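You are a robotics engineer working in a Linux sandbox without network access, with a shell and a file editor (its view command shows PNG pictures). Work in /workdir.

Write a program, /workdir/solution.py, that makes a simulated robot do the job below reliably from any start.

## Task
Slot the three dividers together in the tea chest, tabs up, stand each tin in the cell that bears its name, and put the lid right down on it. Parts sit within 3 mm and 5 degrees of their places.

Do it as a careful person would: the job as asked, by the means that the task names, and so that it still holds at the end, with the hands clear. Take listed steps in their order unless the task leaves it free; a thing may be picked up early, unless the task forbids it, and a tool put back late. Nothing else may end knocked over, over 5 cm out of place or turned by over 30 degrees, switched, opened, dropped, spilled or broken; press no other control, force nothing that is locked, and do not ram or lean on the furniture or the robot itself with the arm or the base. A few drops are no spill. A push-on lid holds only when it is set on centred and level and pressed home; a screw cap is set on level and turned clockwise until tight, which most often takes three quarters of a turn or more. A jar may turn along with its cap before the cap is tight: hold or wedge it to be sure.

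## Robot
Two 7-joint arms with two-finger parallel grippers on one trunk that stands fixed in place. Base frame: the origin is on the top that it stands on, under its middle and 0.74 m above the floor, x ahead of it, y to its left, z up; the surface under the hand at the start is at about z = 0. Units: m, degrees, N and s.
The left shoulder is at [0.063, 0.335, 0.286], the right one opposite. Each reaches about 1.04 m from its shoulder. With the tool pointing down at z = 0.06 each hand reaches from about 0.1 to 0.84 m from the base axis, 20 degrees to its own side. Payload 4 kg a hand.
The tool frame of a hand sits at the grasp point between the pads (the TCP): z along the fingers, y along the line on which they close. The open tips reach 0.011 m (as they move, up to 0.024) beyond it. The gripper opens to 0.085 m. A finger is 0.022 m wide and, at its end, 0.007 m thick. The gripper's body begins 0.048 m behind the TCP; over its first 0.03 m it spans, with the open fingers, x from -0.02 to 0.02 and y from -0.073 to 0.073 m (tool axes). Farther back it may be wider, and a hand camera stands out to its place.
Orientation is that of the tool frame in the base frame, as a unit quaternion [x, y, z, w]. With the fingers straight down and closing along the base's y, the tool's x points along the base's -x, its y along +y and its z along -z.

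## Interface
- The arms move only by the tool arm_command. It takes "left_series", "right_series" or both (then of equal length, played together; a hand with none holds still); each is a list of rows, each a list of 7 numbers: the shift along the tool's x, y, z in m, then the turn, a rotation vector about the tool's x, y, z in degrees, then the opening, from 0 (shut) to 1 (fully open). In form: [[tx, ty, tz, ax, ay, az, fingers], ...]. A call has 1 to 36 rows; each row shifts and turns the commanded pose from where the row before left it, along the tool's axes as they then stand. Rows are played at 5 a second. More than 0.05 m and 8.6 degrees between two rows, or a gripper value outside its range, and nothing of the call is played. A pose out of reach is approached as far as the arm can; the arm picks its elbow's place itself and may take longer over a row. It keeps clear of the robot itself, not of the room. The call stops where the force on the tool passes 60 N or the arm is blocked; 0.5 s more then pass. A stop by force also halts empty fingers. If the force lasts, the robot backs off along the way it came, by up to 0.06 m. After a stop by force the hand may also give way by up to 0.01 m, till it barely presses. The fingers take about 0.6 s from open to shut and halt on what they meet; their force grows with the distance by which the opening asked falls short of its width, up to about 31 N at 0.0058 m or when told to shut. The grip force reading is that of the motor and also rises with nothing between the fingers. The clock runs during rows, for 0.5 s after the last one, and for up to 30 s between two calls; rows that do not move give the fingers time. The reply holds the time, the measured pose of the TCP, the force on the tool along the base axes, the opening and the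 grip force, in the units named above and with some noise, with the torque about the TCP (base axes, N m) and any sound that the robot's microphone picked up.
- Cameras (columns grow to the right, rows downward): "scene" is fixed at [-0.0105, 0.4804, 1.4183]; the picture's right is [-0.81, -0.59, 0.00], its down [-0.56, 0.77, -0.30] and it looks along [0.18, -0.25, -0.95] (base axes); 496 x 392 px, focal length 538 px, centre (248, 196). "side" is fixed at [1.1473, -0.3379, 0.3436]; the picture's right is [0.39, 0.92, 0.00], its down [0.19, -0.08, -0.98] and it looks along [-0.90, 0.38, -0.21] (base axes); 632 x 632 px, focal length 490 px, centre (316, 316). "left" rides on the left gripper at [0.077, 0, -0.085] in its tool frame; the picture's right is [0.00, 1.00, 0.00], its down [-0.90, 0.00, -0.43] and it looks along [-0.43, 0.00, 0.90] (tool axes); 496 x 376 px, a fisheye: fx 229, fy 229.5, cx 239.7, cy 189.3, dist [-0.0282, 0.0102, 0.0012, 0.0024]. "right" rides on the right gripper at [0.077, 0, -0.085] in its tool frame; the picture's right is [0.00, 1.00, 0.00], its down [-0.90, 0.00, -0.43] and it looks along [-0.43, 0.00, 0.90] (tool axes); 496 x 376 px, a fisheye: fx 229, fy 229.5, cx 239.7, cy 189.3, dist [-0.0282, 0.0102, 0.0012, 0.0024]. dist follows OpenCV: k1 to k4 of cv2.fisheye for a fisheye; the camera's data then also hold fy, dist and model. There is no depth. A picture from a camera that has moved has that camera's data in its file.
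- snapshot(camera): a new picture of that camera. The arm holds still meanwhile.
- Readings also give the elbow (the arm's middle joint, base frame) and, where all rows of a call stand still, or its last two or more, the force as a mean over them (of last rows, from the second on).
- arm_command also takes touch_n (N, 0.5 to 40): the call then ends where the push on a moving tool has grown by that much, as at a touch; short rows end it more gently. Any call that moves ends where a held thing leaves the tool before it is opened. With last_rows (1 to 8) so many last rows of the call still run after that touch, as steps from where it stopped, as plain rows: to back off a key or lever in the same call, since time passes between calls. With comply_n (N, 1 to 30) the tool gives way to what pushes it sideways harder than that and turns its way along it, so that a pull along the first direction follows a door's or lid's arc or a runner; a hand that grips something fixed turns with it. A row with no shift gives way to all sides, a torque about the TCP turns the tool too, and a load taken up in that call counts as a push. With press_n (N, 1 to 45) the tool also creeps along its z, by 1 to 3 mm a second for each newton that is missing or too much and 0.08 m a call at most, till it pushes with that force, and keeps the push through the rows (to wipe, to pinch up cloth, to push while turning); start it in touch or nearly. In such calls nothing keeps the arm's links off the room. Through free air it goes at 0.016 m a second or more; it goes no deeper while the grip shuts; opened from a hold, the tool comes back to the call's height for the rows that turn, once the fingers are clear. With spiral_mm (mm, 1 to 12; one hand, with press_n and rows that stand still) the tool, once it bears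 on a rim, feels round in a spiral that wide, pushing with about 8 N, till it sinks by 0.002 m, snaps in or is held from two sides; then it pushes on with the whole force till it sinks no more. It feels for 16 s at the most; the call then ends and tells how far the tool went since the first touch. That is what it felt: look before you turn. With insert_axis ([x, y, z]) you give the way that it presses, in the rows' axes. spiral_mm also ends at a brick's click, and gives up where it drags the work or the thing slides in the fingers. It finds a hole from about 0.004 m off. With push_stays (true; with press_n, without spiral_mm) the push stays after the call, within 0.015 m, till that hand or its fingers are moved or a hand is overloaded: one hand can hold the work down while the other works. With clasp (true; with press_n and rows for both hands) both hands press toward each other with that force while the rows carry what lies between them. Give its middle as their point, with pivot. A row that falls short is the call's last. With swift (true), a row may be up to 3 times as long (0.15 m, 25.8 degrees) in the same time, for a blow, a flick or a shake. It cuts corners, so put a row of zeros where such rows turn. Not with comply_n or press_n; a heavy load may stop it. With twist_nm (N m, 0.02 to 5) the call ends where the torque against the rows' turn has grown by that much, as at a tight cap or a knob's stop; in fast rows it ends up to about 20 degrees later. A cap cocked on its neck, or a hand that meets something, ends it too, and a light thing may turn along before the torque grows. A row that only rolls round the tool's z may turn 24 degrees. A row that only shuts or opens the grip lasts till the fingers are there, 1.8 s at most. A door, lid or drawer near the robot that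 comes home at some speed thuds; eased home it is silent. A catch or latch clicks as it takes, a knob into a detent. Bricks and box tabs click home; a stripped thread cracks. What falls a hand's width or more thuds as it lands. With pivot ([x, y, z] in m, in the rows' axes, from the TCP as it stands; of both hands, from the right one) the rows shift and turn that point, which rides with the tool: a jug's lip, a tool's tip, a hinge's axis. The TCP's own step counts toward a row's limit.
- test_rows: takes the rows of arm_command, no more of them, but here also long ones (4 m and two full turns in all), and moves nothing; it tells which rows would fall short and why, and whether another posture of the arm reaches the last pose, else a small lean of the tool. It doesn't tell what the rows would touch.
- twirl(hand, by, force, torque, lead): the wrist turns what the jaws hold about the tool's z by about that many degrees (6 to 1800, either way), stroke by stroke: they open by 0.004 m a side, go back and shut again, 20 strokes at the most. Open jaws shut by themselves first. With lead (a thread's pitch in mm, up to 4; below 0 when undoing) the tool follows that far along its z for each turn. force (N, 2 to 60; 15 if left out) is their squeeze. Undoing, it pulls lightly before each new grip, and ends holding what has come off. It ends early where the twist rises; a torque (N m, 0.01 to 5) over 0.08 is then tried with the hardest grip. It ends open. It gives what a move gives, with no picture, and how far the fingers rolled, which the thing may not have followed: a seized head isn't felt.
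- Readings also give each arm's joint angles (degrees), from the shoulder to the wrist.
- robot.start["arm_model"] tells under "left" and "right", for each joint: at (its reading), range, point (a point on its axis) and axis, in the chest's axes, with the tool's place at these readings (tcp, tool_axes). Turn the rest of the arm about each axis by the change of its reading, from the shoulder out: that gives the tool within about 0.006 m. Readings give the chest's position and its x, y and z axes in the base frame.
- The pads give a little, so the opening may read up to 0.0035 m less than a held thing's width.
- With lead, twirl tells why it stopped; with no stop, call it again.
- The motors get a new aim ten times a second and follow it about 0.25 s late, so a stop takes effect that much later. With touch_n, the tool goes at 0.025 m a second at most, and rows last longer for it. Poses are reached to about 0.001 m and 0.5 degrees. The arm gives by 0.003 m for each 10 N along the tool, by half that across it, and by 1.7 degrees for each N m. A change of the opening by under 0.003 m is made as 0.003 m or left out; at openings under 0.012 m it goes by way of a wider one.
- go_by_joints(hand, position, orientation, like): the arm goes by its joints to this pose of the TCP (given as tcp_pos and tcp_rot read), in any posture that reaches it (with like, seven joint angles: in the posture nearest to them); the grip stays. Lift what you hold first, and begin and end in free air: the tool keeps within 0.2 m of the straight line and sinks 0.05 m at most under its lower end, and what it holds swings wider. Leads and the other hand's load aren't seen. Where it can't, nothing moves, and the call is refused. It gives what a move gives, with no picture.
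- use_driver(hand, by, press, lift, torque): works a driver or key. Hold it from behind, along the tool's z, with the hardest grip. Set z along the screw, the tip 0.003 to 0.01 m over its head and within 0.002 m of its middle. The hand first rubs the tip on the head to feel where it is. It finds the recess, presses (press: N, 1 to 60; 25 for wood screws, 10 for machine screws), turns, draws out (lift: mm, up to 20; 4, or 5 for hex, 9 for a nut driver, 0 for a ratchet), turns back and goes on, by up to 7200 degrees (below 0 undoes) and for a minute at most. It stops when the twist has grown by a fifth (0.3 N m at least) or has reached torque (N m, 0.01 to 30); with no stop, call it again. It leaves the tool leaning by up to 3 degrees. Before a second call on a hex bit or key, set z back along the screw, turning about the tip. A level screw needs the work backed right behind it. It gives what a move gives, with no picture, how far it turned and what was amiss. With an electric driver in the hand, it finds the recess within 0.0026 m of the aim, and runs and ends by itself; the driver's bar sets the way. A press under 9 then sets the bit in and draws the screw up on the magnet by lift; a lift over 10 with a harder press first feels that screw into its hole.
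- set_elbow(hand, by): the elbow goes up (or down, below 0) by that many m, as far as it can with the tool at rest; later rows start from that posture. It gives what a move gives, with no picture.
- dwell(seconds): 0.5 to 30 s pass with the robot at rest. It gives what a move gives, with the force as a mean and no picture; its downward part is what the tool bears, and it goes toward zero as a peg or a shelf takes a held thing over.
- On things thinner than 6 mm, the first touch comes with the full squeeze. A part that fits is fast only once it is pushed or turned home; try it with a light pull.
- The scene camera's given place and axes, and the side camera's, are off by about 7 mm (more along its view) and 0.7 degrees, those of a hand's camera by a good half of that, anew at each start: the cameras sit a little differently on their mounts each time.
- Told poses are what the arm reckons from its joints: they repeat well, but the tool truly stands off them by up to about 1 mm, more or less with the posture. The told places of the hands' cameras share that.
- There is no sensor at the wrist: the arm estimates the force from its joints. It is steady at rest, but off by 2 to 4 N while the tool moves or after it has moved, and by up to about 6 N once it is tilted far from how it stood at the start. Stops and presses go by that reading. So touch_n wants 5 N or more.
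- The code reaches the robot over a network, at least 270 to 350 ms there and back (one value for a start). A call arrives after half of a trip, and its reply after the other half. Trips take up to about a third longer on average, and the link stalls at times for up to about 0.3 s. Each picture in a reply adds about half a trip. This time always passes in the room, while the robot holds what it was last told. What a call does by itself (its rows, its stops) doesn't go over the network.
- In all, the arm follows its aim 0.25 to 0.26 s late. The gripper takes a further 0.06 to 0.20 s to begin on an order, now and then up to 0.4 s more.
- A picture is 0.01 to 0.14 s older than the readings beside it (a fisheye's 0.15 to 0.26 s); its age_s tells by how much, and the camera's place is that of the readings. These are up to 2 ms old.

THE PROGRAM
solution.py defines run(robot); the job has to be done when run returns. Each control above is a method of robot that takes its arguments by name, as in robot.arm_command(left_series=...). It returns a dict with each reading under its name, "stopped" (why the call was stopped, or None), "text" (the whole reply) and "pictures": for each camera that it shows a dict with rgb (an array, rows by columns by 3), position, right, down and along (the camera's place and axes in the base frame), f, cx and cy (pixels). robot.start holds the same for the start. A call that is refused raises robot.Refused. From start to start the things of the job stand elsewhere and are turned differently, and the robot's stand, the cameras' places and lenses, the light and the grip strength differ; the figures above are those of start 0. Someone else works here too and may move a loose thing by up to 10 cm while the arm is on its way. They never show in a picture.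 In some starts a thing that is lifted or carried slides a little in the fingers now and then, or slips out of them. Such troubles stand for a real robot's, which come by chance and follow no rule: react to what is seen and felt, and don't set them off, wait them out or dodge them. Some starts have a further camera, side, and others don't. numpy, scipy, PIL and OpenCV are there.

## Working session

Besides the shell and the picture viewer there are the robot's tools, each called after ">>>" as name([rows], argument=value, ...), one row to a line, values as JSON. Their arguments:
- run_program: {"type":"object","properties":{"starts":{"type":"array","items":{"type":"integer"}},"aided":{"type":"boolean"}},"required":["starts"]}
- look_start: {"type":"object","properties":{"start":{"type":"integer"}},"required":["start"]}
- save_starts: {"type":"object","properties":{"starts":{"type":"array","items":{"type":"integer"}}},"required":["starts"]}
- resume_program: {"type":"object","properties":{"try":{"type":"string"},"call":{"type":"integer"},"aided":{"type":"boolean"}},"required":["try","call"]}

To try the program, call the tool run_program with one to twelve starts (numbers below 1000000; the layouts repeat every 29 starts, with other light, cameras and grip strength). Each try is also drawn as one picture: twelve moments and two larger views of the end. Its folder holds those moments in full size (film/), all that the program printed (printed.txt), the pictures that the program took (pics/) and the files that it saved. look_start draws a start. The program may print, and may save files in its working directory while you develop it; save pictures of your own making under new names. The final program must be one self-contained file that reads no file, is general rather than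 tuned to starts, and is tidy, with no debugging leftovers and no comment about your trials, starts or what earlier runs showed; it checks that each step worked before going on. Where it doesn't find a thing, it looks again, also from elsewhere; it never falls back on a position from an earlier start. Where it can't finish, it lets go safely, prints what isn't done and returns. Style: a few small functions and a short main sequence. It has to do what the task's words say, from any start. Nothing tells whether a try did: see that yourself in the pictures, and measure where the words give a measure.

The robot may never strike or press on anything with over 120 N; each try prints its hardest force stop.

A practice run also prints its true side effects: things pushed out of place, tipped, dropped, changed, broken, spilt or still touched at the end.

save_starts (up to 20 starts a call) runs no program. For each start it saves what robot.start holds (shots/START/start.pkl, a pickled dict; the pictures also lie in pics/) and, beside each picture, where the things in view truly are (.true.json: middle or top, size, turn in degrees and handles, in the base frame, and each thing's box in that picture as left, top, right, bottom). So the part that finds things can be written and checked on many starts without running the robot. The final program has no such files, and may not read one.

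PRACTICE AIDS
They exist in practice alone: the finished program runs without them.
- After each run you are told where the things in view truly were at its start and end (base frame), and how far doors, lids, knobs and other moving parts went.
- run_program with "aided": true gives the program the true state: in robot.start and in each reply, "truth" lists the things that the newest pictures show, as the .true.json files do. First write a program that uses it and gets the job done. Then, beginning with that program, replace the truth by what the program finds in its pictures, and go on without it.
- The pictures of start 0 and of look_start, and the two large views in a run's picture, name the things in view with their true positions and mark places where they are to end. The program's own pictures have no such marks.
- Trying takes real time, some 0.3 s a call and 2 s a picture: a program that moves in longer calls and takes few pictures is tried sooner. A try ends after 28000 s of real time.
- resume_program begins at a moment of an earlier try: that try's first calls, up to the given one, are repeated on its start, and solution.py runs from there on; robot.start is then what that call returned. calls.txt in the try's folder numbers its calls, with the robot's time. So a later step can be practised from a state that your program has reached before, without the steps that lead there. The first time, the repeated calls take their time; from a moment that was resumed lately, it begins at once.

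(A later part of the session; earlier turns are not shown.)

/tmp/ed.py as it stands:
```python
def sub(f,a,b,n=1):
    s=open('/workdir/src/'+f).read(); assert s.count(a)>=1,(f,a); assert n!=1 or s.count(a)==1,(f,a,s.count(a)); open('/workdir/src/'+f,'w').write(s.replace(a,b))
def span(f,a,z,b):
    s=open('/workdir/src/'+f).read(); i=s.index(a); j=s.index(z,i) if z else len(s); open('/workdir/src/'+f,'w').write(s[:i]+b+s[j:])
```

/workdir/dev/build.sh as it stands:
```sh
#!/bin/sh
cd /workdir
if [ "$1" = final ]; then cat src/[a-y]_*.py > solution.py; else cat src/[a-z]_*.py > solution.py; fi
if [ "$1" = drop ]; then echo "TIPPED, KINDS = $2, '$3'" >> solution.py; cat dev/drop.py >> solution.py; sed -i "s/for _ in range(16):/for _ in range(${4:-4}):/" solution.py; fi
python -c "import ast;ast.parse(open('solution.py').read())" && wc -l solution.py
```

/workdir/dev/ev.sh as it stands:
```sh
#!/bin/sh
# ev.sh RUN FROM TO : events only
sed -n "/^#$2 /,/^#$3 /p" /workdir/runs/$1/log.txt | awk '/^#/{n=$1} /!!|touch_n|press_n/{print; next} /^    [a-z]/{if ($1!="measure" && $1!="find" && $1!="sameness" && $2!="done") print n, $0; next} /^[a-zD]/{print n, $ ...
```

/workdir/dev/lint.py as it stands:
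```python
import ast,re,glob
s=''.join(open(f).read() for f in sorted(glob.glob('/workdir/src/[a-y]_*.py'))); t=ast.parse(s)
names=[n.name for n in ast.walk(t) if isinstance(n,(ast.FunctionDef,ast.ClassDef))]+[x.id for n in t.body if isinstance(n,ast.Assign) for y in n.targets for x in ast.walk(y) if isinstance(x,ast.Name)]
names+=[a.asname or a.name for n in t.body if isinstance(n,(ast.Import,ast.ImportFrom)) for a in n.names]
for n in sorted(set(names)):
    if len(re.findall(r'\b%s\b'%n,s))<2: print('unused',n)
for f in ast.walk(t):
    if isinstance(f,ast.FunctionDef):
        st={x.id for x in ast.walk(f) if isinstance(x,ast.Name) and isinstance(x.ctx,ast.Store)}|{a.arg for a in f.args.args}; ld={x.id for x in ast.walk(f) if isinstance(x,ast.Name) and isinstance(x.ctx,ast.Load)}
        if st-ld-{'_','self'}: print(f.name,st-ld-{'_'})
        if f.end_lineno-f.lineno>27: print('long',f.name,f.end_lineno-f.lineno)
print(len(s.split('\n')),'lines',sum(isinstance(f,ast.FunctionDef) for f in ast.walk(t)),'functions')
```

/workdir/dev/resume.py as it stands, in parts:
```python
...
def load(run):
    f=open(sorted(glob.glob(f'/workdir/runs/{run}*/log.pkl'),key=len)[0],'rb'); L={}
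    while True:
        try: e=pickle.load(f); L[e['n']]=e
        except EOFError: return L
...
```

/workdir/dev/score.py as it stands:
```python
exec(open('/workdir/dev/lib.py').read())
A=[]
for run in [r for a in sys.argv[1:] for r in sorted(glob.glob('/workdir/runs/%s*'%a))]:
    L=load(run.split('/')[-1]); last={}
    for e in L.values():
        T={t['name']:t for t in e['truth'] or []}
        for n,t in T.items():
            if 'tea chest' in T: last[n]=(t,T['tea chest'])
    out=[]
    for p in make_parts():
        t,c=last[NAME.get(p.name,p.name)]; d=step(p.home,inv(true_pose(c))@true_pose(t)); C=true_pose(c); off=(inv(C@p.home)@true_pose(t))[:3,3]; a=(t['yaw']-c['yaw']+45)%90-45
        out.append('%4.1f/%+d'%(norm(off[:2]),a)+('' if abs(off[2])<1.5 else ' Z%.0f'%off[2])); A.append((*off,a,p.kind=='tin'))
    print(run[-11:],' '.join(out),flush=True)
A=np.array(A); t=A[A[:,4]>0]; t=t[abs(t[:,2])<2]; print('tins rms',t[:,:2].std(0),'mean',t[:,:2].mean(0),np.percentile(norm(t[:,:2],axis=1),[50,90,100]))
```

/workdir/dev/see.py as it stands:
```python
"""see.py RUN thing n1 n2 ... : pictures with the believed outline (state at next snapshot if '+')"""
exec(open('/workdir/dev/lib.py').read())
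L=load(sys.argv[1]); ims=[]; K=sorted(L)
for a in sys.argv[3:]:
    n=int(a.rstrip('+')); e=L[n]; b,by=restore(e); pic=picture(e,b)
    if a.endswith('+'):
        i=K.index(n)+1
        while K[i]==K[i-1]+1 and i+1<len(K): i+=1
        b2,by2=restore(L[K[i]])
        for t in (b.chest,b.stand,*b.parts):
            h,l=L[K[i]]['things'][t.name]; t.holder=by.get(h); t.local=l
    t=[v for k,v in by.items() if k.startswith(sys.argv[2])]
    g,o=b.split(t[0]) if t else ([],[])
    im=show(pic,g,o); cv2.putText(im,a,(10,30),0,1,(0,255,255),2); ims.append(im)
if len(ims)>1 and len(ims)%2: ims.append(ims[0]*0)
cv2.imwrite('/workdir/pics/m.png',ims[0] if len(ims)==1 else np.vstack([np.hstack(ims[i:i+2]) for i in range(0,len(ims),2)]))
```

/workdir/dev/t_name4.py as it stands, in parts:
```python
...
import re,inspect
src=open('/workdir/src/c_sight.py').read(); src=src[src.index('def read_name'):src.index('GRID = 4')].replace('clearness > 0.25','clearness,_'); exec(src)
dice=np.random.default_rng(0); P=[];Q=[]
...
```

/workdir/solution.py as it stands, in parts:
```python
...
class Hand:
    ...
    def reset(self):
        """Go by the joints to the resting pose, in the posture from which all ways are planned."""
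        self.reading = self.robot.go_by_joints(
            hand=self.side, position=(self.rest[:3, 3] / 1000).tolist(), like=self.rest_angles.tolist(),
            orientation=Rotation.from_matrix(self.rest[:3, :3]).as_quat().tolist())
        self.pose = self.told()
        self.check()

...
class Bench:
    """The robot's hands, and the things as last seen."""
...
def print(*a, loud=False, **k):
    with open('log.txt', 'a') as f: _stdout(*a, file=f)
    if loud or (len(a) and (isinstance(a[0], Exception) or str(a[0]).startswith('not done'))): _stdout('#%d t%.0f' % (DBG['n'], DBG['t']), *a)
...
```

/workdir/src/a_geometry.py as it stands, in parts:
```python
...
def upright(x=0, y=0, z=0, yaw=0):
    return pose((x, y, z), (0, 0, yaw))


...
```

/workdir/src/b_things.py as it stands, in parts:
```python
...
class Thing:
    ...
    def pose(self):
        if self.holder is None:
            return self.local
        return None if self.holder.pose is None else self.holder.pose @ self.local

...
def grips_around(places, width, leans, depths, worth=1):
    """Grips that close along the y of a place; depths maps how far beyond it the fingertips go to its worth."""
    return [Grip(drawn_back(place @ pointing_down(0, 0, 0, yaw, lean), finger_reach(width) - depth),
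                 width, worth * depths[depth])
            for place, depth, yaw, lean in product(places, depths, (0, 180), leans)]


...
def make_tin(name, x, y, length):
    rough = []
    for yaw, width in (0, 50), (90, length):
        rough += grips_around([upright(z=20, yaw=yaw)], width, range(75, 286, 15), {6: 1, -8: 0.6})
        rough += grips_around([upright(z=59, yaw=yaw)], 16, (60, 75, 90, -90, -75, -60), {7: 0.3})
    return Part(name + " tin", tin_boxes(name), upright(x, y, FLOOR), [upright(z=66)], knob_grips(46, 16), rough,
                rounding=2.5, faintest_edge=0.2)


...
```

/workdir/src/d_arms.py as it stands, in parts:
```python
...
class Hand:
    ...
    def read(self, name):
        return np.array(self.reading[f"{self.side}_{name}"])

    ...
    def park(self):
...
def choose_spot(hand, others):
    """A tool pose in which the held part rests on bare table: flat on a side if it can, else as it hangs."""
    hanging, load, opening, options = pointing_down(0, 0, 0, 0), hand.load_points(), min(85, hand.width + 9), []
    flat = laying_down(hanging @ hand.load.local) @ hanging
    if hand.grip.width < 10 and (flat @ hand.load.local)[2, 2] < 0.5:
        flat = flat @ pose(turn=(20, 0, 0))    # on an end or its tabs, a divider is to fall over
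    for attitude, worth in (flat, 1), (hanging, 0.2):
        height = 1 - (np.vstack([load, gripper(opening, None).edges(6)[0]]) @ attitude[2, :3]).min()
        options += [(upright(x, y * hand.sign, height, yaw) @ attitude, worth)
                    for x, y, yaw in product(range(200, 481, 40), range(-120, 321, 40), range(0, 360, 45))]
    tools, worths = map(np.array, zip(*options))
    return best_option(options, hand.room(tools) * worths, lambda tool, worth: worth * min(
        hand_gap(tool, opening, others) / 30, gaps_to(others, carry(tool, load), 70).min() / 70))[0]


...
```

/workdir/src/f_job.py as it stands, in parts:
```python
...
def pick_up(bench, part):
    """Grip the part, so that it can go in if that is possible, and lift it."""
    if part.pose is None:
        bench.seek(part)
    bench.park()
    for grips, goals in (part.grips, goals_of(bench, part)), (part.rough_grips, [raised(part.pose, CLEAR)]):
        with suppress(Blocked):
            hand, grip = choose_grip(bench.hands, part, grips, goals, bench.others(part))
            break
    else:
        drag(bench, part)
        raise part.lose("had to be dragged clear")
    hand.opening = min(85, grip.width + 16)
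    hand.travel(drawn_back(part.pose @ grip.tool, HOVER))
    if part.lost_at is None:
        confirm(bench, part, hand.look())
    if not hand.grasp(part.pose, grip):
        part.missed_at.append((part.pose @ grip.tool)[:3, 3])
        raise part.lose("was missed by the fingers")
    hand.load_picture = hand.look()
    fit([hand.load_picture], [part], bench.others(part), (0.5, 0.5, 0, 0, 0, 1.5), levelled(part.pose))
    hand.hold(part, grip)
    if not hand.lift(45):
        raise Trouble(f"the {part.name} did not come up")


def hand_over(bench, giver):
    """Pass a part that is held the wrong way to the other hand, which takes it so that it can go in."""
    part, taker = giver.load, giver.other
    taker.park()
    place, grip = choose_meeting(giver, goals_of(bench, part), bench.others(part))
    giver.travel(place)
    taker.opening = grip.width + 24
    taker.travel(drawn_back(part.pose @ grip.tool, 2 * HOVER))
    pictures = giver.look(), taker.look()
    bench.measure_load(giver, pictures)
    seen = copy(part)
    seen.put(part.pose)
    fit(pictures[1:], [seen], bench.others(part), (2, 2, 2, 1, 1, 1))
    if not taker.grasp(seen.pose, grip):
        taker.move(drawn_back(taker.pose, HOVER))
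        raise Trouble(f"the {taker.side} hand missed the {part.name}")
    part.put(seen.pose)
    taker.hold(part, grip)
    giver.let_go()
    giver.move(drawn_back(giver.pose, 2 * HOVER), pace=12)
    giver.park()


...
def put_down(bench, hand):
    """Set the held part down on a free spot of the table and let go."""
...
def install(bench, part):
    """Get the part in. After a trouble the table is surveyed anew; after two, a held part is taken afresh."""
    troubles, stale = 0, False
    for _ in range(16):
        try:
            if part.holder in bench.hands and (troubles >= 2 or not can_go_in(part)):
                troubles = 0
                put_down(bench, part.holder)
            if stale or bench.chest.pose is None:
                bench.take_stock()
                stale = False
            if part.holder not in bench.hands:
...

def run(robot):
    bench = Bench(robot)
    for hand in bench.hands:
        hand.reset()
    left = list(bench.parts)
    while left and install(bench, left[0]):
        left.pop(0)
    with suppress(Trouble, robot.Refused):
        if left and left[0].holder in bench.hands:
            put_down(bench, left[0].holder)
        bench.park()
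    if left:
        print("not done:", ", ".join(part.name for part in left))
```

```bash
cd /workdir; export OMP_NUM_THREADS=1 OPENBLAS_NUM_THREADS=1; python - <<'EOF'
exec(open('/workdir/dev/ed.py').read())
B,C,D,E,F='b_things.py','c_sight.py','d_arms.py','e_bench.py','f_job.py'
sub(D,'''    if hand.grip.width < 10 and (flat @ hand.load.local)[2, 2] < 0.5:
        flat = flat @ pose(turn=(20, 0, 0))    # on an end or its tabs, a divider is to fall over
''','''    if (flat @ hand.load.local)[2, 2] < (0.5 if hand.grip.width < 10 else -0.5):
        flat = flat @ pose(turn=(20, 0, 0))    # a part on its head, or a divider on its end, is to fall over
''')
sub(B,'''        rough += grips_around([upright(z=20, yaw=yaw)], width, range(75, 286, 15), {6: 1, -8: 0.6})
''','''        for lean in range(75, 286, 15):
            worth = 1 if abs(lean - 180) > 40 else 0.15    # more where the other hand can get at the knob
            rough += grips_around([upright(z=20, yaw=yaw)], width, [lean], {6: 1, -8: 0.6}, worth)
''')
sub(F,'''    taker.park()
    place, grip = choose_meeting''','''    bench.park()
    place, grip = choose_meeting''')
EOF
python dev/lint.py; awk 'length>120{print FILENAME":"FNR": "length": "$0}' src/[a-y]_*.py; sh dev/build.sh drop 0.7 "tin lid" 8
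```

```text
unused run
long outline 28
long fit 33
long likely_places 29
long likely_poses 31
long install 28
1572 lines 156 functions
1684 solution.py
```

>>> run_program(starts=[102,103,104,105], aided=true)

```text
start 102: the program ran to its end; ended at 1469 s after 411 calls; force stops 0; side effects: none; picture: runs/022_start102/film.png
truly, at the start (base frame, m): tea chest middle [0.283, 0.018, 0.027], turned -18.0 degrees; mint tin middle [0.308, 0.409, 0.031], turned 102.0 degrees; assam tin middle [0.39, 0.314, 0.031], turned -172.0 degrees; earl grey tin middle [0.212, 0.227, 0.031], turned 4.0 degrees; lemon tin middle [0.515, 0.095, 0.031], turned -112.0 degrees; rooibos tin middle [0.198, 0.338, 0.031], turned 158.0 degrees; breakfast tin middle [0.452, 0.467, 0.031], turned 6.0 degrees; twin tab divider middle [0.259, -0.204, 0.035], turned -179.0 degrees; long divider middle [0.258, -0.159, 0.035], turned -179.0 degrees; middle tab divider middle [0.26, -0.249, 0.035], turned -179.0 degrees; tea chest lid middle [0.255, -0.417, 0.028], turned 82.0 degrees; divider stand middle [0.259, -0.204, 0.011], turned 91.0 degrees
truly, at the end (base frame, m): tea chest middle [0.283, 0.018, 0.027], turned -18.0 degrees; mint tin middle [0.198, 0.013, 0.041], turned -18.0 degrees; assam tin middle [0.254, -0.004, 0.041], turned 162.0 degrees; earl grey tin middle [0.331, -0.03, 0.041], turned -18.0 degrees; lemon tin middle [0.217, 0.071, 0.041], turned -17.0 degrees; rooibos tin middle [0.273, 0.054, 0.041], turned -17.0 degrees; breakfast tin middle [0.349, 0.03, 0.041], turned 161.0 degrees; twin tab divider middle [0.229, 0.035, 0.039], turned 72.0 degrees; long divider middle [0.283, 0.018, 0.039], turned -18.0 degrees; middle tab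 divider middle [0.298, 0.014, 0.039], turned 72.0 degrees; tea chest lid middle [0.284, 0.018, 0.074], turned 163.0 degrees; mug middle [0.06, -0.55, 0.048], turned -140.0 degrees; mug middle [0.06, 0.55, 0.048], turned -140.0 degrees; divider stand middle [0.259, -0.204, 0.011], turned 91.0 degrees
#94 t336 the lemon tin slipped out of the fingers
#138 t500 the rooibos tin is not where it was
#160 t582 the rooibos tin slipped out of the fingers
#198 t720 the breakfast tin slipped out of the fingers
#239 t863 the mint tin slipped out of the fingers
#304 t1076 the assam tin slipped out of the fingers
#342 t1215 the earl grey tin slipped out of the fingers
#381 t1355 the lid slipped out of the fingers

start 103: the program ran to its end; ended at 1433 s after 419 calls; force stops 0; side effects: none; picture: runs/022_start103/film.png
truly, at the start (base frame, m): tea chest middle [0.299, 0.15, 0.027], turned -2.0 degrees; mint tin middle [0.533, -0.213, 0.031], turned -89.0 degrees; assam tin middle [0.143, -0.202, 0.031], turned -112.0 degrees; earl grey tin middle [0.499, 0.04, 0.031], turned -25.0 degrees; lemon tin middle [0.295, -0.039, 0.031], turned 11.0 degrees; rooibos tin middle [0.399, -0.135, 0.031], turned -108.0 degrees; breakfast tin middle [0.366, -0.325, 0.031], turned -140.0 degrees; twin tab divider middle [0.381, 0.383, 0.035], turned 6.0 degrees; long divider middle [0.386, 0.338, 0.035], turned 6.0 degrees; middle tab divider middle [0.376, 0.427, 0.035], turned 6.0 degrees; tea chest lid middle [0.322, 0.55, 0.028], turned -2.0 degrees; divider stand middle [0.381, 0.383, 0.011], turned -84.0 degrees; mug middle [0.59, 0.7, 0.048], turned 40.0 degrees; mug middle [0.59, -0.4, 0.048], turned 40.0 degrees
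truly, at the end (base frame, m): tea chest middle [0.298, 0.15, 0.027], turned -2.0 degrees; mint tin middle [0.217, 0.122, 0.041], turned -3.0 degrees; assam tin middle [0.275, 0.12, 0.041], turned 177.0 degrees; earl grey tin middle [0.356, 0.118, 0.041], turned 178.0 degrees; lemon tin middle [0.219, 0.184, 0.041], turned 177.0 degrees; rooibos tin middle [0.279, 0.182, 0.041], turned -2.0 degrees; breakfast tin middle [0.359, 0.179, 0.041], turned 179.0 degrees; twin tab divider middle [0.241, 0.152, 0.039], turned -92.0 degrees; long divider middle [0.298, 0.15, 0.039], turned -2.0 degrees; middle tab divider middle [0.313, 0.15, 0.039], turned 88.0 degrees; tea chest lid middle [0.299, 0.15, 0.074], turned -2.0 degrees; divider stand middle [0.381, 0.383, 0.011], turned -84.0 degrees; mug middle [0.59, -0.4, 0.048], turned 40.0 degrees; mug middle [0.59, 0.7, 0.048], turned 40.0 degrees
#98 t319 the lemon tin slipped out of the fingers
#136 t456 the rooibos tin slipped out of the fingers
#163 t570 the rooibos tin slipped out of the fingers
#217 t733 the breakfast tin slipped out of the fingers
#263 t886 the mint tin slipped out of the fingers
#301 t1016 the assam tin slipped out of the fingers
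#340 t1166 the earl grey tin slipped out of the fingers
#388 t1316 the lid slipped out of the fingers

start 104: the program ran to its end; ended at 1413 s after 405 calls; force stops 0; side effects: none; picture: runs/022_start104/film.png
truly, at the start (base frame, m): tea chest middle [0.227, -0.036, 0.027], turned -168.0 degrees; mint tin middle [0.277, 0.373, 0.031], turned 99.0 degrees; assam tin middle [0.329, 0.264, 0.031], turned -174.0 degrees; earl grey tin middle [0.174, 0.17, 0.031], turned -82.0 degrees; lemon tin middle [0.276, 0.095, 0.031], turned 79.0 degrees; rooibos tin middle [0.22, 0.266, 0.031], turned 145.0 degrees; breakfast tin middle [0.52, 0.409, 0.031], turned -14.0 degrees; twin tab divider middle [0.248, -0.253, 0.035], turned 152.0 degrees; long divider middle [0.269, -0.213, 0.035], turned 152.0 degrees; middle tab divider middle [0.227, -0.293, 0.035], turned 152.0 degrees; tea chest lid middle [0.294, -0.456, 0.028], turned -18.0 degrees; divider stand middle [0.248, -0.253, 0.011], turned 62.0 degrees
truly, at the end (base frame, m): tea chest middle [0.227, -0.037, 0.027], turned -168.0 degrees; mint tin middle [0.3, 0.01, 0.041], turned 12.0 degrees; assam tin middle [0.241, -0.003, 0.041], turned -169.0 degrees; earl grey tin middle [0.163, -0.018, 0.041], turned 12.0 degrees; lemon tin middle [0.311, -0.05, 0.041], turned 13.0 degrees; rooibos tin middle [0.254, -0.063, 0.041], turned -169.0 degrees; breakfast tin middle [0.176, -0.078, 0.041], turned 12.0 degrees; twin tab divider middle [0.284, -0.026, 0.039], turned 101.0 degrees; long divider middle [0.227, -0.037, 0.039], turned -169.0 degrees; middle tab divider middle [0.212, -0.04, 0.039], turned -79.0 degrees; tea chest lid middle [0.227, -0.037, 0.074], turned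 12.0 degrees; divider stand middle [0.248, -0.253, 0.011], turned 62.0 degrees; mug middle [0.01, -0.55, 0.048], turned -140.0 degrees; mug middle [0.01, 0.55, 0.048], turned -140.0 degrees
#93 t326 the lemon tin slipped out of the fingers
#131 t456 the rooibos tin slipped out of the fingers
#178 t608 the breakfast tin slipped out of the fingers
#215 t729 the mint tin slipped out of the fingers
#256 t879 the assam tin slipped out of the fingers
#317 t1086 the earl grey tin slipped out of the fingers
#375 t1295 the lid slipped out of the fingers

start 105: the program ran to its end; ended at 1627 s after 454 calls; force stops 0; side effects: none; picture: runs/022_start105/film.png
truly, at the start (base frame, m): tea chest middle [0.279, 0.001, 0.027], turned -176.0 degrees; mint tin middle [0.466, -0.46, 0.031], turned -152.0 degrees; assam tin middle [0.325, -0.348, 0.031], turned -76.0 degrees; earl grey tin middle [0.417, -0.249, 0.031], turned 72.0 degrees; lemon tin middle [0.253, -0.215, 0.031], turned -62.0 degrees; rooibos tin middle [0.47, -0.364, 0.031], turned 112.0 degrees; breakfast tin middle [0.246, -0.423, 0.031], turned -80.0 degrees; twin tab divider middle [0.35, 0.195, 0.035], turned 13.0 degrees; long divider middle [0.36, 0.151, 0.035], turned 13.0 degrees; middle tab divider middle [0.34, 0.239, 0.035], turned 13.0 degrees; tea chest lid middle [0.346, 0.369, 0.028], turned -5.0 degrees; divider stand middle [0.35, 0.195, 0.011], turned -77.0 degrees; mug middle [0.59, -0.6, 0.048], turned 40.0 degrees
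truly, at the end (base frame, m): tea chest middle [0.187, 0.003, 0.027], turned -175.0 degrees; mint tin middle [0.264, 0.041, 0.041], turned -174.0 degrees; assam tin middle [0.205, 0.035, 0.041], turned 5.0 degrees; earl grey tin middle [0.127, 0.027, 0.041], turned -174.0 degrees; lemon tin middle [0.269, -0.02, 0.041], turned 5.0 degrees; rooibos tin middle [0.21, -0.025, 0.041], turned 4.0 degrees; breakfast tin middle [0.131, -0.031, 0.041], turned 6.0 degrees; twin tab divider middle [0.245, 0.008, 0.039], turned -85.0 degrees; long divider middle [0.187, 0.003, 0.039], turned -175.0 degrees; middle tab divider middle [0.172, 0.002, 0.039], turned -85.0 degrees; tea chest lid middle [0.187, 0.003, 0.074], turned -175.0 degrees; mug middle [0.59, 0.5, 0.048], turned 40.0 degrees; mug middle [0.59, -0.6, 0.048], turned 40.0 degrees; divider stand middle [0.35, 0.196, 0.011], turned -77.0 degrees
#24 t76 the left camera's views of the chest disagree
#117 t396 the lemon tin slipped out of the fingers
#173 t596 the rooibos tin slipped out of the fingers
#212 t733 the breakfast tin slipped out of the fingers
#261 t914 the mint tin slipped out of the fingers
#313 t1112 the assam tin slipped out of the fingers
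#374 t1321 the earl grey tin slipped out of the fingers
#423 t1500 the lid slipped out of the fingers
```

```bash
cd /workdir; export OMP_NUM_THREADS=1 OPENBLAS_NUM_THREADS=1; python dev/score.py 022; sh dev/build.sh drop 0 "divider" 16
```

```text
22_start102  1.0/+0  0.0/+0  0.8/+0  1.0/+1  0.7/+1  1.3/-1  0.9/+0  0.7/+0  1.5/+0  1.0/+1
22_start103  0.5/+0  0.0/+0  0.7/+0  0.7/-1  1.2/+0  1.1/+1  0.3/-1  1.0/-1  0.5/+0  1.0/+0
22_start104  1.2/-1  0.0/-1  0.3/-1  0.6/+1  0.5/-1  1.2/+0  1.2/+0  0.3/-1  1.4/+0  0.0/+0
22_start105  0.7/+0  0.0/+0  0.6/+0  0.5/+0  0.8/-1  1.5/+1  0.6/+1  0.3/+0  1.9/+1  0.0/+0
tins rms [0.66 0.76] mean [ 0.11 -0.03] [0.84 1.49 1.9 ]
1684 solution.py
```

>>> run_program(starts=[106,107,108,109,110,111], aided=true)

```text
start 106: the program ran to its end; ended at 1044 s after 282 calls; force stops 0; side effects: none; picture: runs/023_start106/film.png
truly, at the start (base frame, m): tea chest middle [0.395, 0.004, 0.027], turned -170.0 degrees; mint tin middle [0.353, 0.396, 0.031], turned 90.0 degrees; assam tin middle [0.336, 0.27, 0.031], turned 74.0 degrees; earl grey tin middle [0.193, 0.25, 0.031], turned 76.0 degrees; lemon tin middle [0.396, 0.155, 0.031], turned -123.0 degrees; rooibos tin middle [0.22, 0.359, 0.031], turned 143.0 degrees; breakfast tin middle [0.44, 0.443, 0.031], turned -29.0 degrees; twin tab divider middle [0.23, -0.209, 0.035], turned -167.0 degrees; long divider middle [0.22, -0.165, 0.035], turned -167.0 degrees; middle tab divider middle [0.241, -0.253, 0.035], turned -167.0 degrees; tea chest lid middle [0.397, -0.449, 0.028], turned 146.0 degrees; divider stand middle [0.23, -0.209, 0.011], turned 103.0 degrees
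truly, at the end (base frame, m): tea chest middle [0.396, 0.004, 0.027], turned -170.0 degrees; mint tin middle [0.353, 0.396, 0.031], turned 90.0 degrees; assam tin middle [0.336, 0.27, 0.031], turned 74.0 degrees; earl grey tin middle [0.193, 0.25, 0.031], turned 76.0 degrees; lemon tin middle [0.396, 0.155, 0.031], turned -123.0 degrees; rooibos tin middle [0.22, 0.359, 0.031], turned 143.0 degrees; breakfast tin middle [0.44, 0.443, 0.031], turned -29.0 degrees; twin tab divider middle [0.453, 0.014, 0.039], turned -80.0 degrees; long divider middle [0.396, 0.004, 0.039], turned -170.0 degrees; middle tab divider middle [0.381, 0.001, 0.039], turned 100.0 degrees; tea chest lid middle [0.397, -0.449, 0.028], turned 146.0 degrees; mug middle [0.06, -0.55, 0.048], turned -140.0 degrees; mug middle [0.06, 0.55, 0.048], turned -140.0 degrees; divider stand middle [0.23, -0.208, 0.011], turned 102.0 degrees
#43 t158 the twin tab divider slipped out of the fingers
#63 t231 the twin tab divider slipped out of the fingers
#87 t351 the twin tab divider had to be dragged clear
#147 t579 the long divider slipped out of the fingers
#166 t660 the long divider slipped out of the fingers
#204 t791 the middle tab divider slipped out of the fingers
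#224 t861 the middle tab divider slipped out of the fingers
#282 t1044 not done: lemon tin, rooibos tin, breakfast tin, mint tin, assam tin, earl grey tin, lid

start 107: the program ran to its end; ended at 866 s after 238 calls; force stops 0; side effects: none; picture: runs/023_start107/film.png
truly, at the start (base frame, m): tea chest middle [0.329, -0.006, 0.027], turned 78.0 degrees; mint tin middle [0.409, 0.464, 0.031], turned 96.0 degrees; assam tin middle [0.374, 0.349, 0.031], turned 38.0 degrees; earl grey tin middle [0.116, 0.109, 0.031], turned -120.0 degrees; lemon tin middle [0.31, 0.262, 0.031], turned -119.0 degrees; rooibos tin middle [0.19, 0.243, 0.031], turned -162.0 degrees; breakfast tin middle [0.542, 0.291, 0.031], turned 31.0 degrees; twin tab divider middle [0.29, -0.213, 0.035], turned -177.0 degrees; long divider middle [0.287, -0.168, 0.035], turned -177.0 degrees; middle tab divider middle [0.293, -0.258, 0.035], turned -177.0 degrees; tea chest lid middle [0.35, -0.434, 0.028], turned 28.0 degrees; divider stand middle [0.29, -0.213, 0.011], turned 93.0 degrees
truly, at the end (base frame, m): tea chest middle [0.329, -0.005, 0.027], turned 78.0 degrees; mint tin middle [0.409, 0.464, 0.031], turned 96.0 degrees; assam tin middle [0.374, 0.349, 0.031], turned 38.0 degrees; earl grey tin middle [0.116, 0.109, 0.031], turned -120.0 degrees; lemon tin middle [0.31, 0.262, 0.031], turned -119.0 degrees; rooibos tin middle [0.19, 0.243, 0.031], turned -162.0 degrees; breakfast tin middle [0.542, 0.291, 0.031], turned 31.0 degrees; twin tab divider middle [0.317, -0.061, 0.039], turned 167.0 degrees; long divider middle [0.329, -0.004, 0.039], turned 78.0 degrees; middle tab divider middle [0.332, 0.011, 0.039], turned 168.0 degrees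; tea chest lid middle [0.35, -0.434, 0.028], turned 28.0 degrees; divider stand middle [0.29, -0.214, 0.011], turned 93.0 degrees; mug middle [0.06, 0.55, 0.048], turned -140.0 degrees; mug middle [0.06, -0.55, 0.048], turned -140.0 degrees
#43 t158 the twin tab divider slipped out of the fingers
#63 t234 the twin tab divider slipped out of the fingers
#118 t437 the long divider slipped out of the fingers
#150 t550 the long divider slipped out of the fingers
#189 t693 the middle tab divider slipped out of the fingers
#208 t759 the middle tab divider slipped out of the fingers
#238 t866 not done: lemon tin, rooibos tin, breakfast tin, mint tin, assam tin, earl grey tin, lid

start 108: the program ran to its end; ended at 735 s after 207 calls; force stops 0; side effects: none; picture: runs/023_start108/film.png
truly, at the start (base frame, m): tea chest middle [0.268, 0.062, 0.027], turned -153.0 degrees; mint tin middle [0.231, -0.379, 0.031], turned 35.0 degrees; assam tin middle [0.252, -0.248, 0.031], turned -103.0 degrees; earl grey tin middle [0.373, -0.164, 0.031], turned -120.0 degrees; lemon tin middle [0.226, -0.135, 0.031], turned -137.0 degrees; rooibos tin middle [0.448, -0.326, 0.031], turned 2.0 degrees; breakfast tin middle [0.126, -0.229, 0.031], turned 81.0 degrees; twin tab divider middle [0.302, 0.286, 0.035], turned -2.0 degrees; long divider middle [0.301, 0.241, 0.035], turned -2.0 degrees; middle tab divider middle [0.304, 0.331, 0.035], turned -2.0 degrees; tea chest lid middle [0.49, 0.395, 0.028], turned 85.0 degrees; divider stand middle [0.302, 0.286, 0.011], turned -92.0 degrees; mug middle [0.59, 0.6, 0.048], turned 40.0 degrees
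truly, at the end (base frame, m): tea chest middle [0.268, 0.062, 0.027], turned -153.0 degrees; mint tin middle [0.231, -0.379, 0.031], turned 35.0 degrees; assam tin middle [0.252, -0.248, 0.031], turned -103.0 degrees; earl grey tin middle [0.373, -0.164, 0.031], turned -120.0 degrees; lemon tin middle [0.226, -0.135, 0.031], turned -137.0 degrees; rooibos tin middle [0.448, -0.326, 0.031], turned 2.0 degrees; breakfast tin middle [0.126, -0.229, 0.031], turned 81.0 degrees; twin tab divider middle [0.319, 0.088, 0.039], turned -63.0 degrees; long divider middle [0.268, 0.062, 0.039], turned -153.0 degrees; middle tab divider middle [0.255, 0.055, 0.039], turned -63.0 degrees; tea chest lid middle [0.49, 0.395, 0.028], turned 85.0 degrees; mug middle [0.59, -0.5, 0.048], turned 40.0 degrees; mug middle [0.59, 0.6, 0.048], turned 40.0 degrees; divider stand middle [0.302, 0.285, 0.011], turned -92.0 degrees
#43 t152 the twin tab divider slipped out of the fingers
#62 t218 the twin tab divider slipped out of the fingers
#100 t356 the long divider slipped out of the fingers
#120 t433 the long divider slipped out of the fingers
#159 t570 the middle tab divider slipped out of the fingers
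#178 t639 the middle tab divider slipped out of the fingers
#207 t735 not done: lemon tin, rooibos tin, breakfast tin, mint tin, assam tin, earl grey tin, lid

start 109: the program ran to its end; ended at 942 s after 265 calls; force stops 0; side effects: none; picture: runs/023_start109/film.png
truly, at the start (base frame, m): tea chest middle [0.333, 0.043, 0.027], turned 92.0 degrees; mint tin middle [0.234, 0.477, 0.031], turned 119.0 degrees; assam tin middle [0.379, 0.318, 0.031], turned 11.0 degrees; earl grey tin middle [0.213, 0.224, 0.031], turned 132.0 degrees; lemon tin middle [0.456, 0.125, 0.031], turned 78.0 degrees; rooibos tin middle [0.222, 0.333, 0.031], turned -90.0 degrees; breakfast tin middle [0.392, 0.461, 0.031], turned 112.0 degrees; twin tab divider middle [0.422, -0.17, 0.035], turned -171.0 degrees; long divider middle [0.415, -0.126, 0.035], turned -171.0 degrees; middle tab divider middle [0.429, -0.215, 0.035], turned -171.0 degrees; tea chest lid middle [0.434, -0.398, 0.028], turned -63.0 degrees; divider stand middle [0.422, -0.17, 0.011], turned 99.0 degrees
truly, at the end (base frame, m): tea chest middle [0.336, 0.043, 0.027], turned 94.0 degrees; mint tin middle [0.234, 0.477, 0.031], turned 119.0 degrees; assam tin middle [0.379, 0.318, 0.031], turned 11.0 degrees; earl grey tin middle [0.213, 0.224, 0.031], turned 132.0 degrees; lemon tin middle [0.456, 0.125, 0.031], turned 78.0 degrees; rooibos tin middle [0.222, 0.333, 0.031], turned -90.0 degrees; breakfast tin middle [0.392, 0.461, 0.031], turned 112.0 degrees; twin tab divider middle [0.34, -0.014, 0.039], turned -176.0 degrees; long divider middle [0.336, 0.043, 0.039], turned 94.0 degrees; middle tab divider middle [0.335, 0.059, 0.039], turned -176.0 degrees;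 tea chest lid middle [0.434, -0.398, 0.028], turned -63.0 degrees; mug middle [0.06, -0.5, 0.048], turned -140.0 degrees; mug middle [0.06, 0.6, 0.048], turned -140.0 degrees; divider stand middle [0.422, -0.17, 0.011], turned 99.0 degrees
#43 t167 the twin tab divider slipped out of the fingers
#63 t241 the twin tab divider slipped out of the fingers
#127 t455 the long divider slipped out of the fingers
#147 t535 the long divider slipped out of the fingers
#197 t712 the middle tab divider slipped out of the fingers
#216 t777 the middle tab divider slipped out of the fingers
#265 t942 not done: lemon tin, rooibos tin, breakfast tin, mint tin, assam tin, earl grey tin, lid

start 110: the program ran to its end; ended at 1058 s after 286 calls; force stops 0; side effects: none; picture: runs/023_start110/film.png
truly, at the start (base frame, m): tea chest middle [0.364, -0.039, 0.027], turned 176.0 degrees; mint tin middle [0.536, -0.404, 0.031], turned 8.0 degrees; assam tin middle [0.333, -0.272, 0.031], turned 169.0 degrees; earl grey tin middle [0.481, -0.208, 0.031], turned 55.0 degrees; lemon tin middle [0.208, -0.235, 0.031], turned 145.0 degrees; rooibos tin middle [0.304, -0.382, 0.031], turned -8.0 degrees; breakfast tin middle [0.192, -0.432, 0.031], turned 78.0 degrees; twin tab divider middle [0.326, 0.16, 0.035], turned -5.0 degrees; long divider middle [0.323, 0.115, 0.035], turned -5.0 degrees; middle tab divider middle [0.33, 0.205, 0.035], turned -5.0 degrees; tea chest lid middle [0.331, 0.374, 0.028], turned -101.0 degrees; divider stand middle [0.326, 0.16, 0.011], turned -95.0 degrees
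truly, at the end (base frame, m): tea chest middle [0.365, -0.039, 0.027], turned 175.0 degrees; mint tin middle [0.536, -0.404, 0.031], turned 8.0 degrees; assam tin middle [0.333, -0.272, 0.031], turned 169.0 degrees; earl grey tin middle [0.481, -0.208, 0.031], turned 55.0 degrees; lemon tin middle [0.208, -0.235, 0.031], turned 145.0 degrees; rooibos tin middle [0.304, -0.382, 0.031], turned -8.0 degrees; breakfast tin middle [0.192, -0.432, 0.031], turned 78.0 degrees; twin tab divider middle [0.422, -0.044, 0.039], turned -95.0 degrees; long divider middle [0.365, -0.039, 0.039], turned 175.0 degrees; middle tab divider middle [0.35, -0.038, 0.039], turned 85.0 degrees; tea chest lid middle [0.331, 0.374, 0.028], turned -101.0 degrees; mug middle [0.59, 0.5, 0.048], turned 40.0 degrees; mug middle [0.59, -0.6, 0.048], turned 40.0 degrees; divider stand middle [0.326, 0.16, 0.011], turned -95.0 degrees
#43 t156 the twin tab divider slipped out of the fingers
#83 t315 the twin tab divider slipped out of the fingers
#121 t446 the long divider slipped out of the fingers
#153 t566 the long divider slipped out of the fingers
#179 t687 the long divider was missed by the fingers
#236 t879 the middle tab divider slipped out of the fingers
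#255 t943 the middle tab divider slipped out of the fingers
#286 t1058 not done: lemon tin, rooibos tin, breakfast tin, mint tin, assam tin, earl grey tin, lid

start 111: the program ran to its end; ended at 1880 s after 438 calls; force stops 0; side effects: none; picture: runs/023_start111/film.png
truly, at the start (base frame, m): tea chest middle [0.307, -0.011, 0.027], turned 86.0 degrees; mint tin middle [0.162, 0.375, 0.031], turned 67.0 degrees; assam tin middle [0.409, 0.342, 0.031], turned 24.0 degrees; earl grey tin middle [0.164, 0.104, 0.031], turned 9.0 degrees; lemon tin middle [0.251, 0.194, 0.031], turned 142.0 degrees; rooibos tin middle [0.122, 0.201, 0.031], turned 0.0 degrees; breakfast tin middle [0.298, 0.429, 0.031], turned -40.0 degrees; twin tab divider middle [0.363, -0.211, 0.035], turned 180.0 degrees; long divider middle [0.363, -0.166, 0.035], turned 180.0 degrees; middle tab divider middle [0.363, -0.256, 0.035], turned 180.0 degrees; tea chest lid middle [0.407, -0.395, 0.028], turned -163.0 degrees; divider stand middle [0.363, -0.211, 0.011], turned 90.0 degrees
truly, at the end (base frame, m): tea chest middle [0.309, -0.005, 0.027], turned 86.0 degrees; mint tin middle [0.162, 0.375, 0.031], turned 67.0 degrees; assam tin middle [0.409, 0.342, 0.031], turned 24.0 degrees; earl grey tin middle [0.164, 0.104, 0.031], turned 9.0 degrees; lemon tin middle [0.251, 0.194, 0.031], turned 142.0 degrees; rooibos tin middle [0.122, 0.201, 0.031], turned 0.0 degrees; breakfast tin middle [0.298, 0.429, 0.031], turned -40.0 degrees; twin tab divider middle [0.305, -0.062, 0.039], turned -4.0 degrees; long divider middle [0.309, -0.005, 0.039], turned 86.0 degrees; middle tab divider middle [0.31, 0.011, 0.039], turned 176.0 degrees; tea chest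 lid middle [0.407, -0.395, 0.028], turned -163.0 degrees; divider stand middle [0.287, -0.232, 0.011], turned 90.0 degrees; mug middle [0.06, -0.55, 0.048], turned -140.0 degrees; mug middle [0.06, 0.55, 0.048], turned -140.0 degrees
#43 t170 the twin tab divider slipped out of the fingers
#59 t268 the twin tab divider had to be dragged clear
#75 t350 the twin tab divider had to be dragged clear
#99 t478 the twin tab divider had to be dragged clear
#115 t560 the twin tab divider had to be dragged clear
#131 t646 the twin tab divider had to be dragged clear
#157 t770 the twin tab divider had to be dragged clear
#175 t844 the twin tab divider was missed by the fingers
#201 t958 the twin tab divider was missed by the fingers
#228 t1078 the twin tab divider was missed by the fingers
#273 t1261 the twin tab divider slipped out of the fingers
#305 t1384 the stand is not where it was
#331 t1488 the long divider slipped out of the fingers
#351 t1563 the long divider slipped out of the fingers
#390 t1709 the middle tab divider slipped out of the fingers
#409 t1776 the middle tab divider slipped out of the fingers
#438 t1880 not done: lemon tin, rooibos tin, breakfast tin, mint tin, assam tin, earl grey tin, lid
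```

```bash
cd /workdir; W=190 sh dev/ev.sh 023_start111 42 260 | grep -v "choose_meet\|measure_load" | head -70; export OMP_NUM_THREADS=1; python dev/see.py 023_start111 twin 47+ 63+ 135+ 163+
```

```text
#43 the twin slipped out of the fingers
#54 locate twin [1.4 0.7] centre [357.7 -150.7 24.7] up [0.0 -0.5 0.8] x [-1. -0.0 0.0] true [356. -149.] z-1 yaw -179.0 tilt 34 
#55 choose_drag twin left [320.8 -147.8 48.4] [-12.9 7.5 0.] 
#57 t263 L arm 22 [321.6 -147.8 63.] w0.0 {'touch_n': 6} !! row 9 : TOUCH; 
#58 t265 L arm 8 [308.1 -140.8 45.6] w0.0 {'press_n': 7} 
#59 the twin had to be dragged clear
#70 locate twin [2.0 0.5] centre [356.7 -151.9 19.6] up [0.0 -0.7 0.6] x [1. 0.0 -0.0] true [355. -152.] z-1 yaw -178.0 tilt 50 
#71 choose_drag twin left [333.2 -148.2 42.9] [-50. 0. 0.] 
#73 t342 L arm 22 [333.8 -147.2 44.6] w0.0 {'touch_n': 6} !! row 16 : TOUCH; 
#74 t347 L arm 20 [287.2 -148. 40.] w0.0 {'press_n': 7} 
#75 the twin had to be dragged clear
#86 locate twin [2.2 0.3] centre [341.7 -157.6 14.9] up [0.0 -0.8 0.5] x [-0.9 -0.1 0.0] true [341. -157.] z-1 yaw -175.0 tilt 63 
#94 locate twin [2.2 0.4] centre [341.4 -158.6 14.5] up [0.0 -0.8 0.5] x [-1. -0.0 0.] true [341. -157.] z-1 yaw -175.0 tilt 63 
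#95 choose_drag twin left [312.5 -162.6 42.2] [-50. 0. 0.] 
#97 t470 L arm 22 [311.4 -162. 45.6] w0.0 {'touch_n': 6} !! row 16 : TOUCH; 
#98 t475 L arm 20 [265.1 -162.7 40.6] w0.0 {'press_n': 7} 
#99 the twin had to be dragged clear
#110 locate twin [2.3 0.5] centre [325.9 -160.8 16.7] up [0.1 -0.8 0.5] x [-0.9 -0.1 0.0] true [325. -161.] z0 yaw -172.0 tilt 64 
#111 choose_drag twin left [297.1 -165.7 45.2] [-50. 0. 0.] 
#113 t552 L arm 20 [295.5 -165.5 44.1] w0.0 {'touch_n': 6} !! row 15 : TOUCH; 
#114 t557 L arm 20 [247.7 -165.8 38.8] w0.0 {'press_n': 7} 
#115 the twin had to be dragged clear
#126 locate twin [2.3 0.4] centre [315.9 -163.8 15.5] up [0.1 -0.8 0.5] x [0.9 0.1 -0.0] true [315. -164.] z0 yaw -170.0 tilt 65 
#127 choose_drag twin left [345.1 -159.5 42.2] [-50. 0. 0.] 
#129 t639 L arm 22 [344.5 -159.6 46.5] w0.0 {'touch_n': 6} !! row 15 : TOUCH; 
#130 t644 L arm 20 [298. -160.4 41.2] w0.0 {'press_n': 7} 
#131 the twin had to be dragged clear
#142 locate twin [2.3 0.4] centre [296.4 -169.2 15.] up [0.1 -0.8 0.5] x [0.9 0.1 -0.0] true [296. -169.] z0 yaw -168.0 tilt 67 
#151 locate twin [2.2 0.4] centre [296.9 -168.9 15.0] up [0.1 -0.8 0.5] x [0.9 0.1 -0.0] true [296. -169.] z0 yaw -168.0 tilt 67 
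#153 choose_drag twin left [272.9 -168.1 39.1] [-50. 0. 0.] 
#155 t762 L arm 22 [272.7 -168.4 33.3] w0.0 {'touch_n': 6} !! row 20 : TOUCH; 
#156 t767 L arm 20 [227.7 -170.3 32.4] w0.0 {'press_n': 7} 
#157 the twin had to be dragged clear
#168 locate twin [2.0 0.4] centre [258.3 -173.6 3.9] up [0.2 -0.9 -0.0] x [-0.9 -0.2 0.0] true [256. -169.] z0 yaw -163.0 tilt 83 
#169 choose_grip twin left 58 [551.7 -70.5 22.4 -94. -2.1 2.0 -0.0] 
#172 t837 L arm 13 [230.9 -185.5 26.6] w76.8 {'touch_n': 8} 
#175 the twin was missed by the fingers
#186 locate twin [2.3 0.4] centre [241.1 -141.9 12.6] up [-0.0 -1. -0.0] x [0.9 -0.0 0.1] true [242. -140.] z-2 yaw 176.0 tilt 97 
#194 locate twin [2.2 0.4] centre [240.9 -142.0 13.0] up [-0.0 -1. -0.0] x [-0.9 0.0 -0.1] true [242. -140.] z-2 yaw 176.0 tilt 97 
#196 choose_grip twin left 58 [478.3 -77.8 25.6 72.7 0.5 8.9 0.0] 
#199 t954 L arm 12 [203.4 -140.5 57.1] w74.4 {'touch_n': 8} !! row 5 : TOUCH; 
#201 the twin was missed by the fingers
#212 locate twin [2.3 0.3] centre [241.3 -144.8 2.5] up [-0.1 -0.9 -0.] x [-0.9 0.1 -0.] true [242. -140.] z-2 yaw 176.0 tilt 96 
#220 locate twin [2.2 0.3] centre [242.3 -143.8 2.5] up [-0.1 -0.9 0.] x [-0.9 0.1 0.] true [242. -140.] z-2 yaw 176.0 tilt 96 
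#221 choose_grip twin left 40 [475.6 -74.6 23.0 -111.3 -0. 0. 0.] 
#225 t1071 L arm 12 [183.3 -127.3 24.8] w56.4 {'touch_n': 8} 
#228 the twin was missed by the fingers
#240 locate twin [2.0 0.4] centre [242.6 -148.2 2.5] up [-0.0 -1. 0.] x [-1. 0.0 0.] true [242. -143.] z0 yaw 178.0 tilt 83 
#248 locate twin [2.0 0.3] centre [241.3 -147.7 2.5] up [-0.0 -1. -0.] x [-1. 0.0 0.] true [242. -143.] z0 yaw 178.0 tilt 83 
#250 choose_grip twin left 40 [480.8 -75.0 23.0 -109.0 -0. 0. 0.] 
#254 t1194 L arm 12 [180.6 -133.2 22.6] w56.0 {'touch_n': 8} 
#256 fit twin 0.5 [242.6 -118.1 2.5 -4.9 -124.9 124.9] true [243. -145.] z0 yaw 178.0 tilt 83 Traceback (most recent call last):
    m, n = a.shape[-2:]
    ^^^^
ValueError: not enough values to unpack (expected 2, got 0)

During handling of the above exception, another exception occurred:

Traceback (most recent call last):
  File "/workdir/dev/see.py", line 14, in <module>
    im=show(pic,g,o); cv2.putText(im,a,(10,30),0,1,(0,255,255),2); ims.append(im)
  File "<string>", line 22, in show
  File "/workdir/src/c_sight.py", line 104, in outline
    across = unit(np.cross(line, corner - carry(inv(thing.pose), eye)))
                                                ~~~^^^^^^^^^^^^
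numpy.linalg.LinAlgError: 0-dimensional array given. Array must be at least two-dimensional
```

View /workdir/pics/m.png

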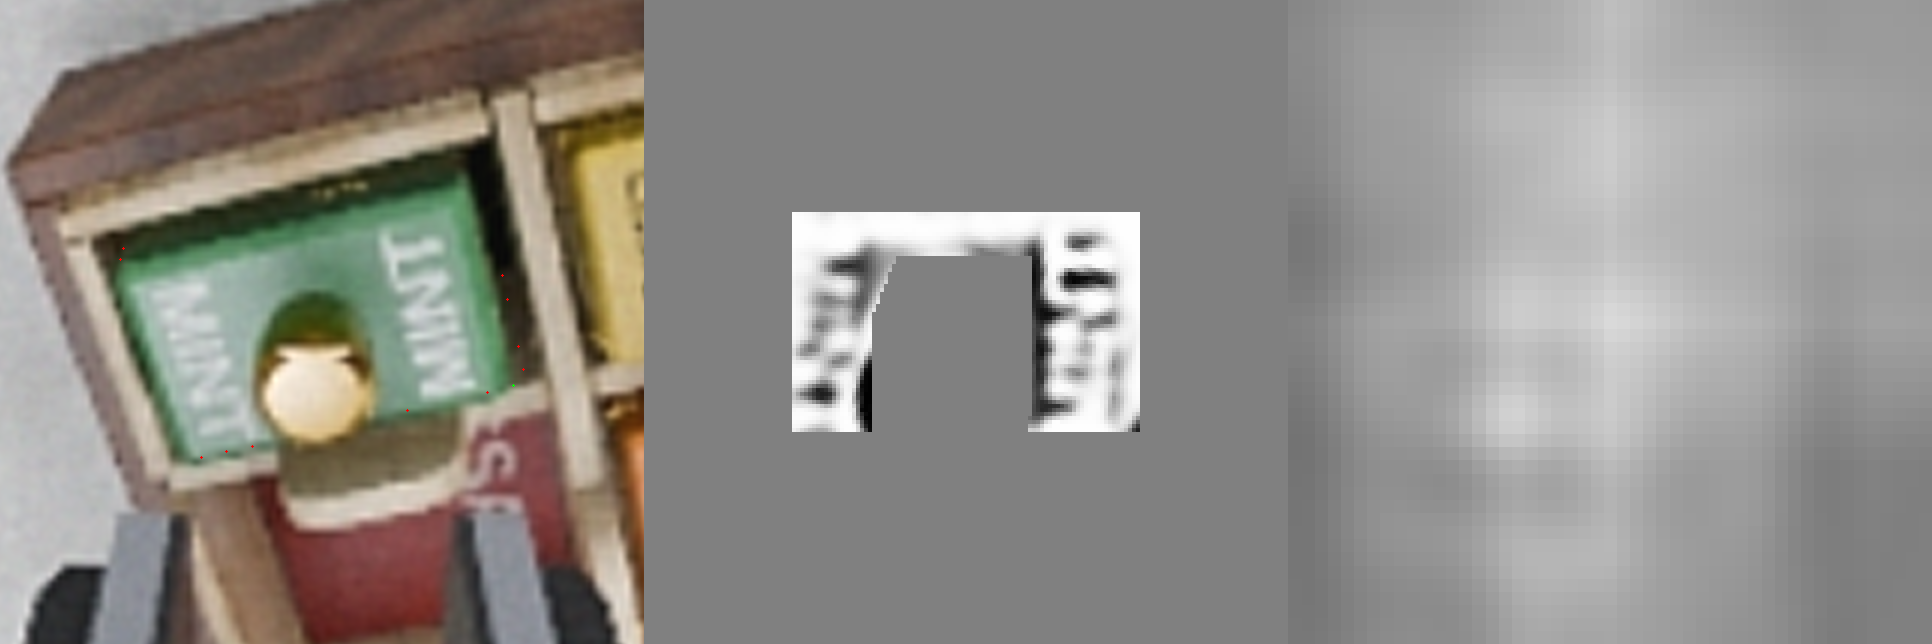

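```bash
cd /workdir; export OMP_NUM_THREADS=1 OPENBLAS_NUM_THREADS=1; python - <<'EOF'
exec(open('/workdir/dev/ed.py').read())
F='f_job.py'
sub(F,'for _ in range(16):','for _ in range(20):')
span(F,'def run(robot):',None,'''def clear_hands(bench):
    """Put down whatever is still held, and take both hands away from the work."""
    for hand in bench.hands:
        if hand.load:
            with suppress(Trouble, bench.robot.Refused):
                put_down(bench, hand)
    with suppress(Trouble, bench.robot.Refused):
        bench.park()


def run(robot):
    bench = Bench(robot)
    for hand in bench.hands:
        with suppress(robot.Refused):
            hand.reset()
    to_do = list(bench.parts)
    while to_do and install(bench, to_do[0]):
        to_do.pop(0)
    clear_hands(bench)
    if to_do:
        print("not done:", ", ".join(part.name for part in to_do))
''')
EOF
sed -i 's/range(16)/range(20)/' dev/build.sh; sh dev/build.sh final; python dev/lint.py; grep -n "#" solution.py | grep -v "^[0-9]*:# ---" | cut -c1-170; grep -n "open(\|pickle\|truth\|DBG" solution.py; python -c "import solution"; cp -r src dev/src_024
```

```text
1577 solution.py
unused run
long outline 28
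long fit 33
long likely_places 29
long likely_poses 31
long install 28
1578 lines 157 functions
106:# Linear RGB, as a share of the table's. No edge is measured against the first two.
116:Grip = namedtuple("Grip", "tool width worth")  # the tool's pose on a part, what the fingers close on, and how well
118:TIP = 24                               # how far the fingers reach beyond the TCP at the most
119:FLOOR, LEDGE, RIM = 10, 46, 54         # heights in the chest: floor, outer wall and lining
120:GROOVES = (-57.5, 15.5)                # where the two cross dividers stand
295:        worth = 1 if max(abs(x - spot) for spot in spots) > 50 else 0.5    # more where the other hand has room
311:            worth = 1 if abs(lean - 180) > 40 else 0.15    # more where the other hand can get at the knob
624:    # The black tin mirrors the lamps and the floor, so any small patch on the table may be it.
671:        alike[:, PAINT["maple"]] += 0.5 * alike[:, PAINT["oak"]]    # maple in the shade
758:    guesses = [weigh(home, True, 0.6)] if part.kind == "tin" else []    # in its cell a tin shows few edges
770:UPPER_ARM, FOREARM, WRIST = 420.8, 314.3, 309.5    # the wrist lies that far behind the TCP
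771:CLEAR = 100                                        # above everything that stands on the table
772:HOVER = 55                                         # how far from a grip the hand stops to look
773:# Balls (x, y, z, radius) that cover the hand and its camera, and rods (end, end, radius) that cover the trunk.
1104:        flat = flat @ pose(turn=(20, 0, 0))    # a part on its head, or a divider on its end, is to fall over
1133:SEEN = 0.5                                               # the share of a thing's edges that has to match
1134:SHOWN = 0.3                                              # how much better a part has to explain the pixels it covers
1135:VIEWS = (250, 560, 80), (170, 160, 0), (460, 140, 0)     # x, y and yaw from which the left hand sees its half
```

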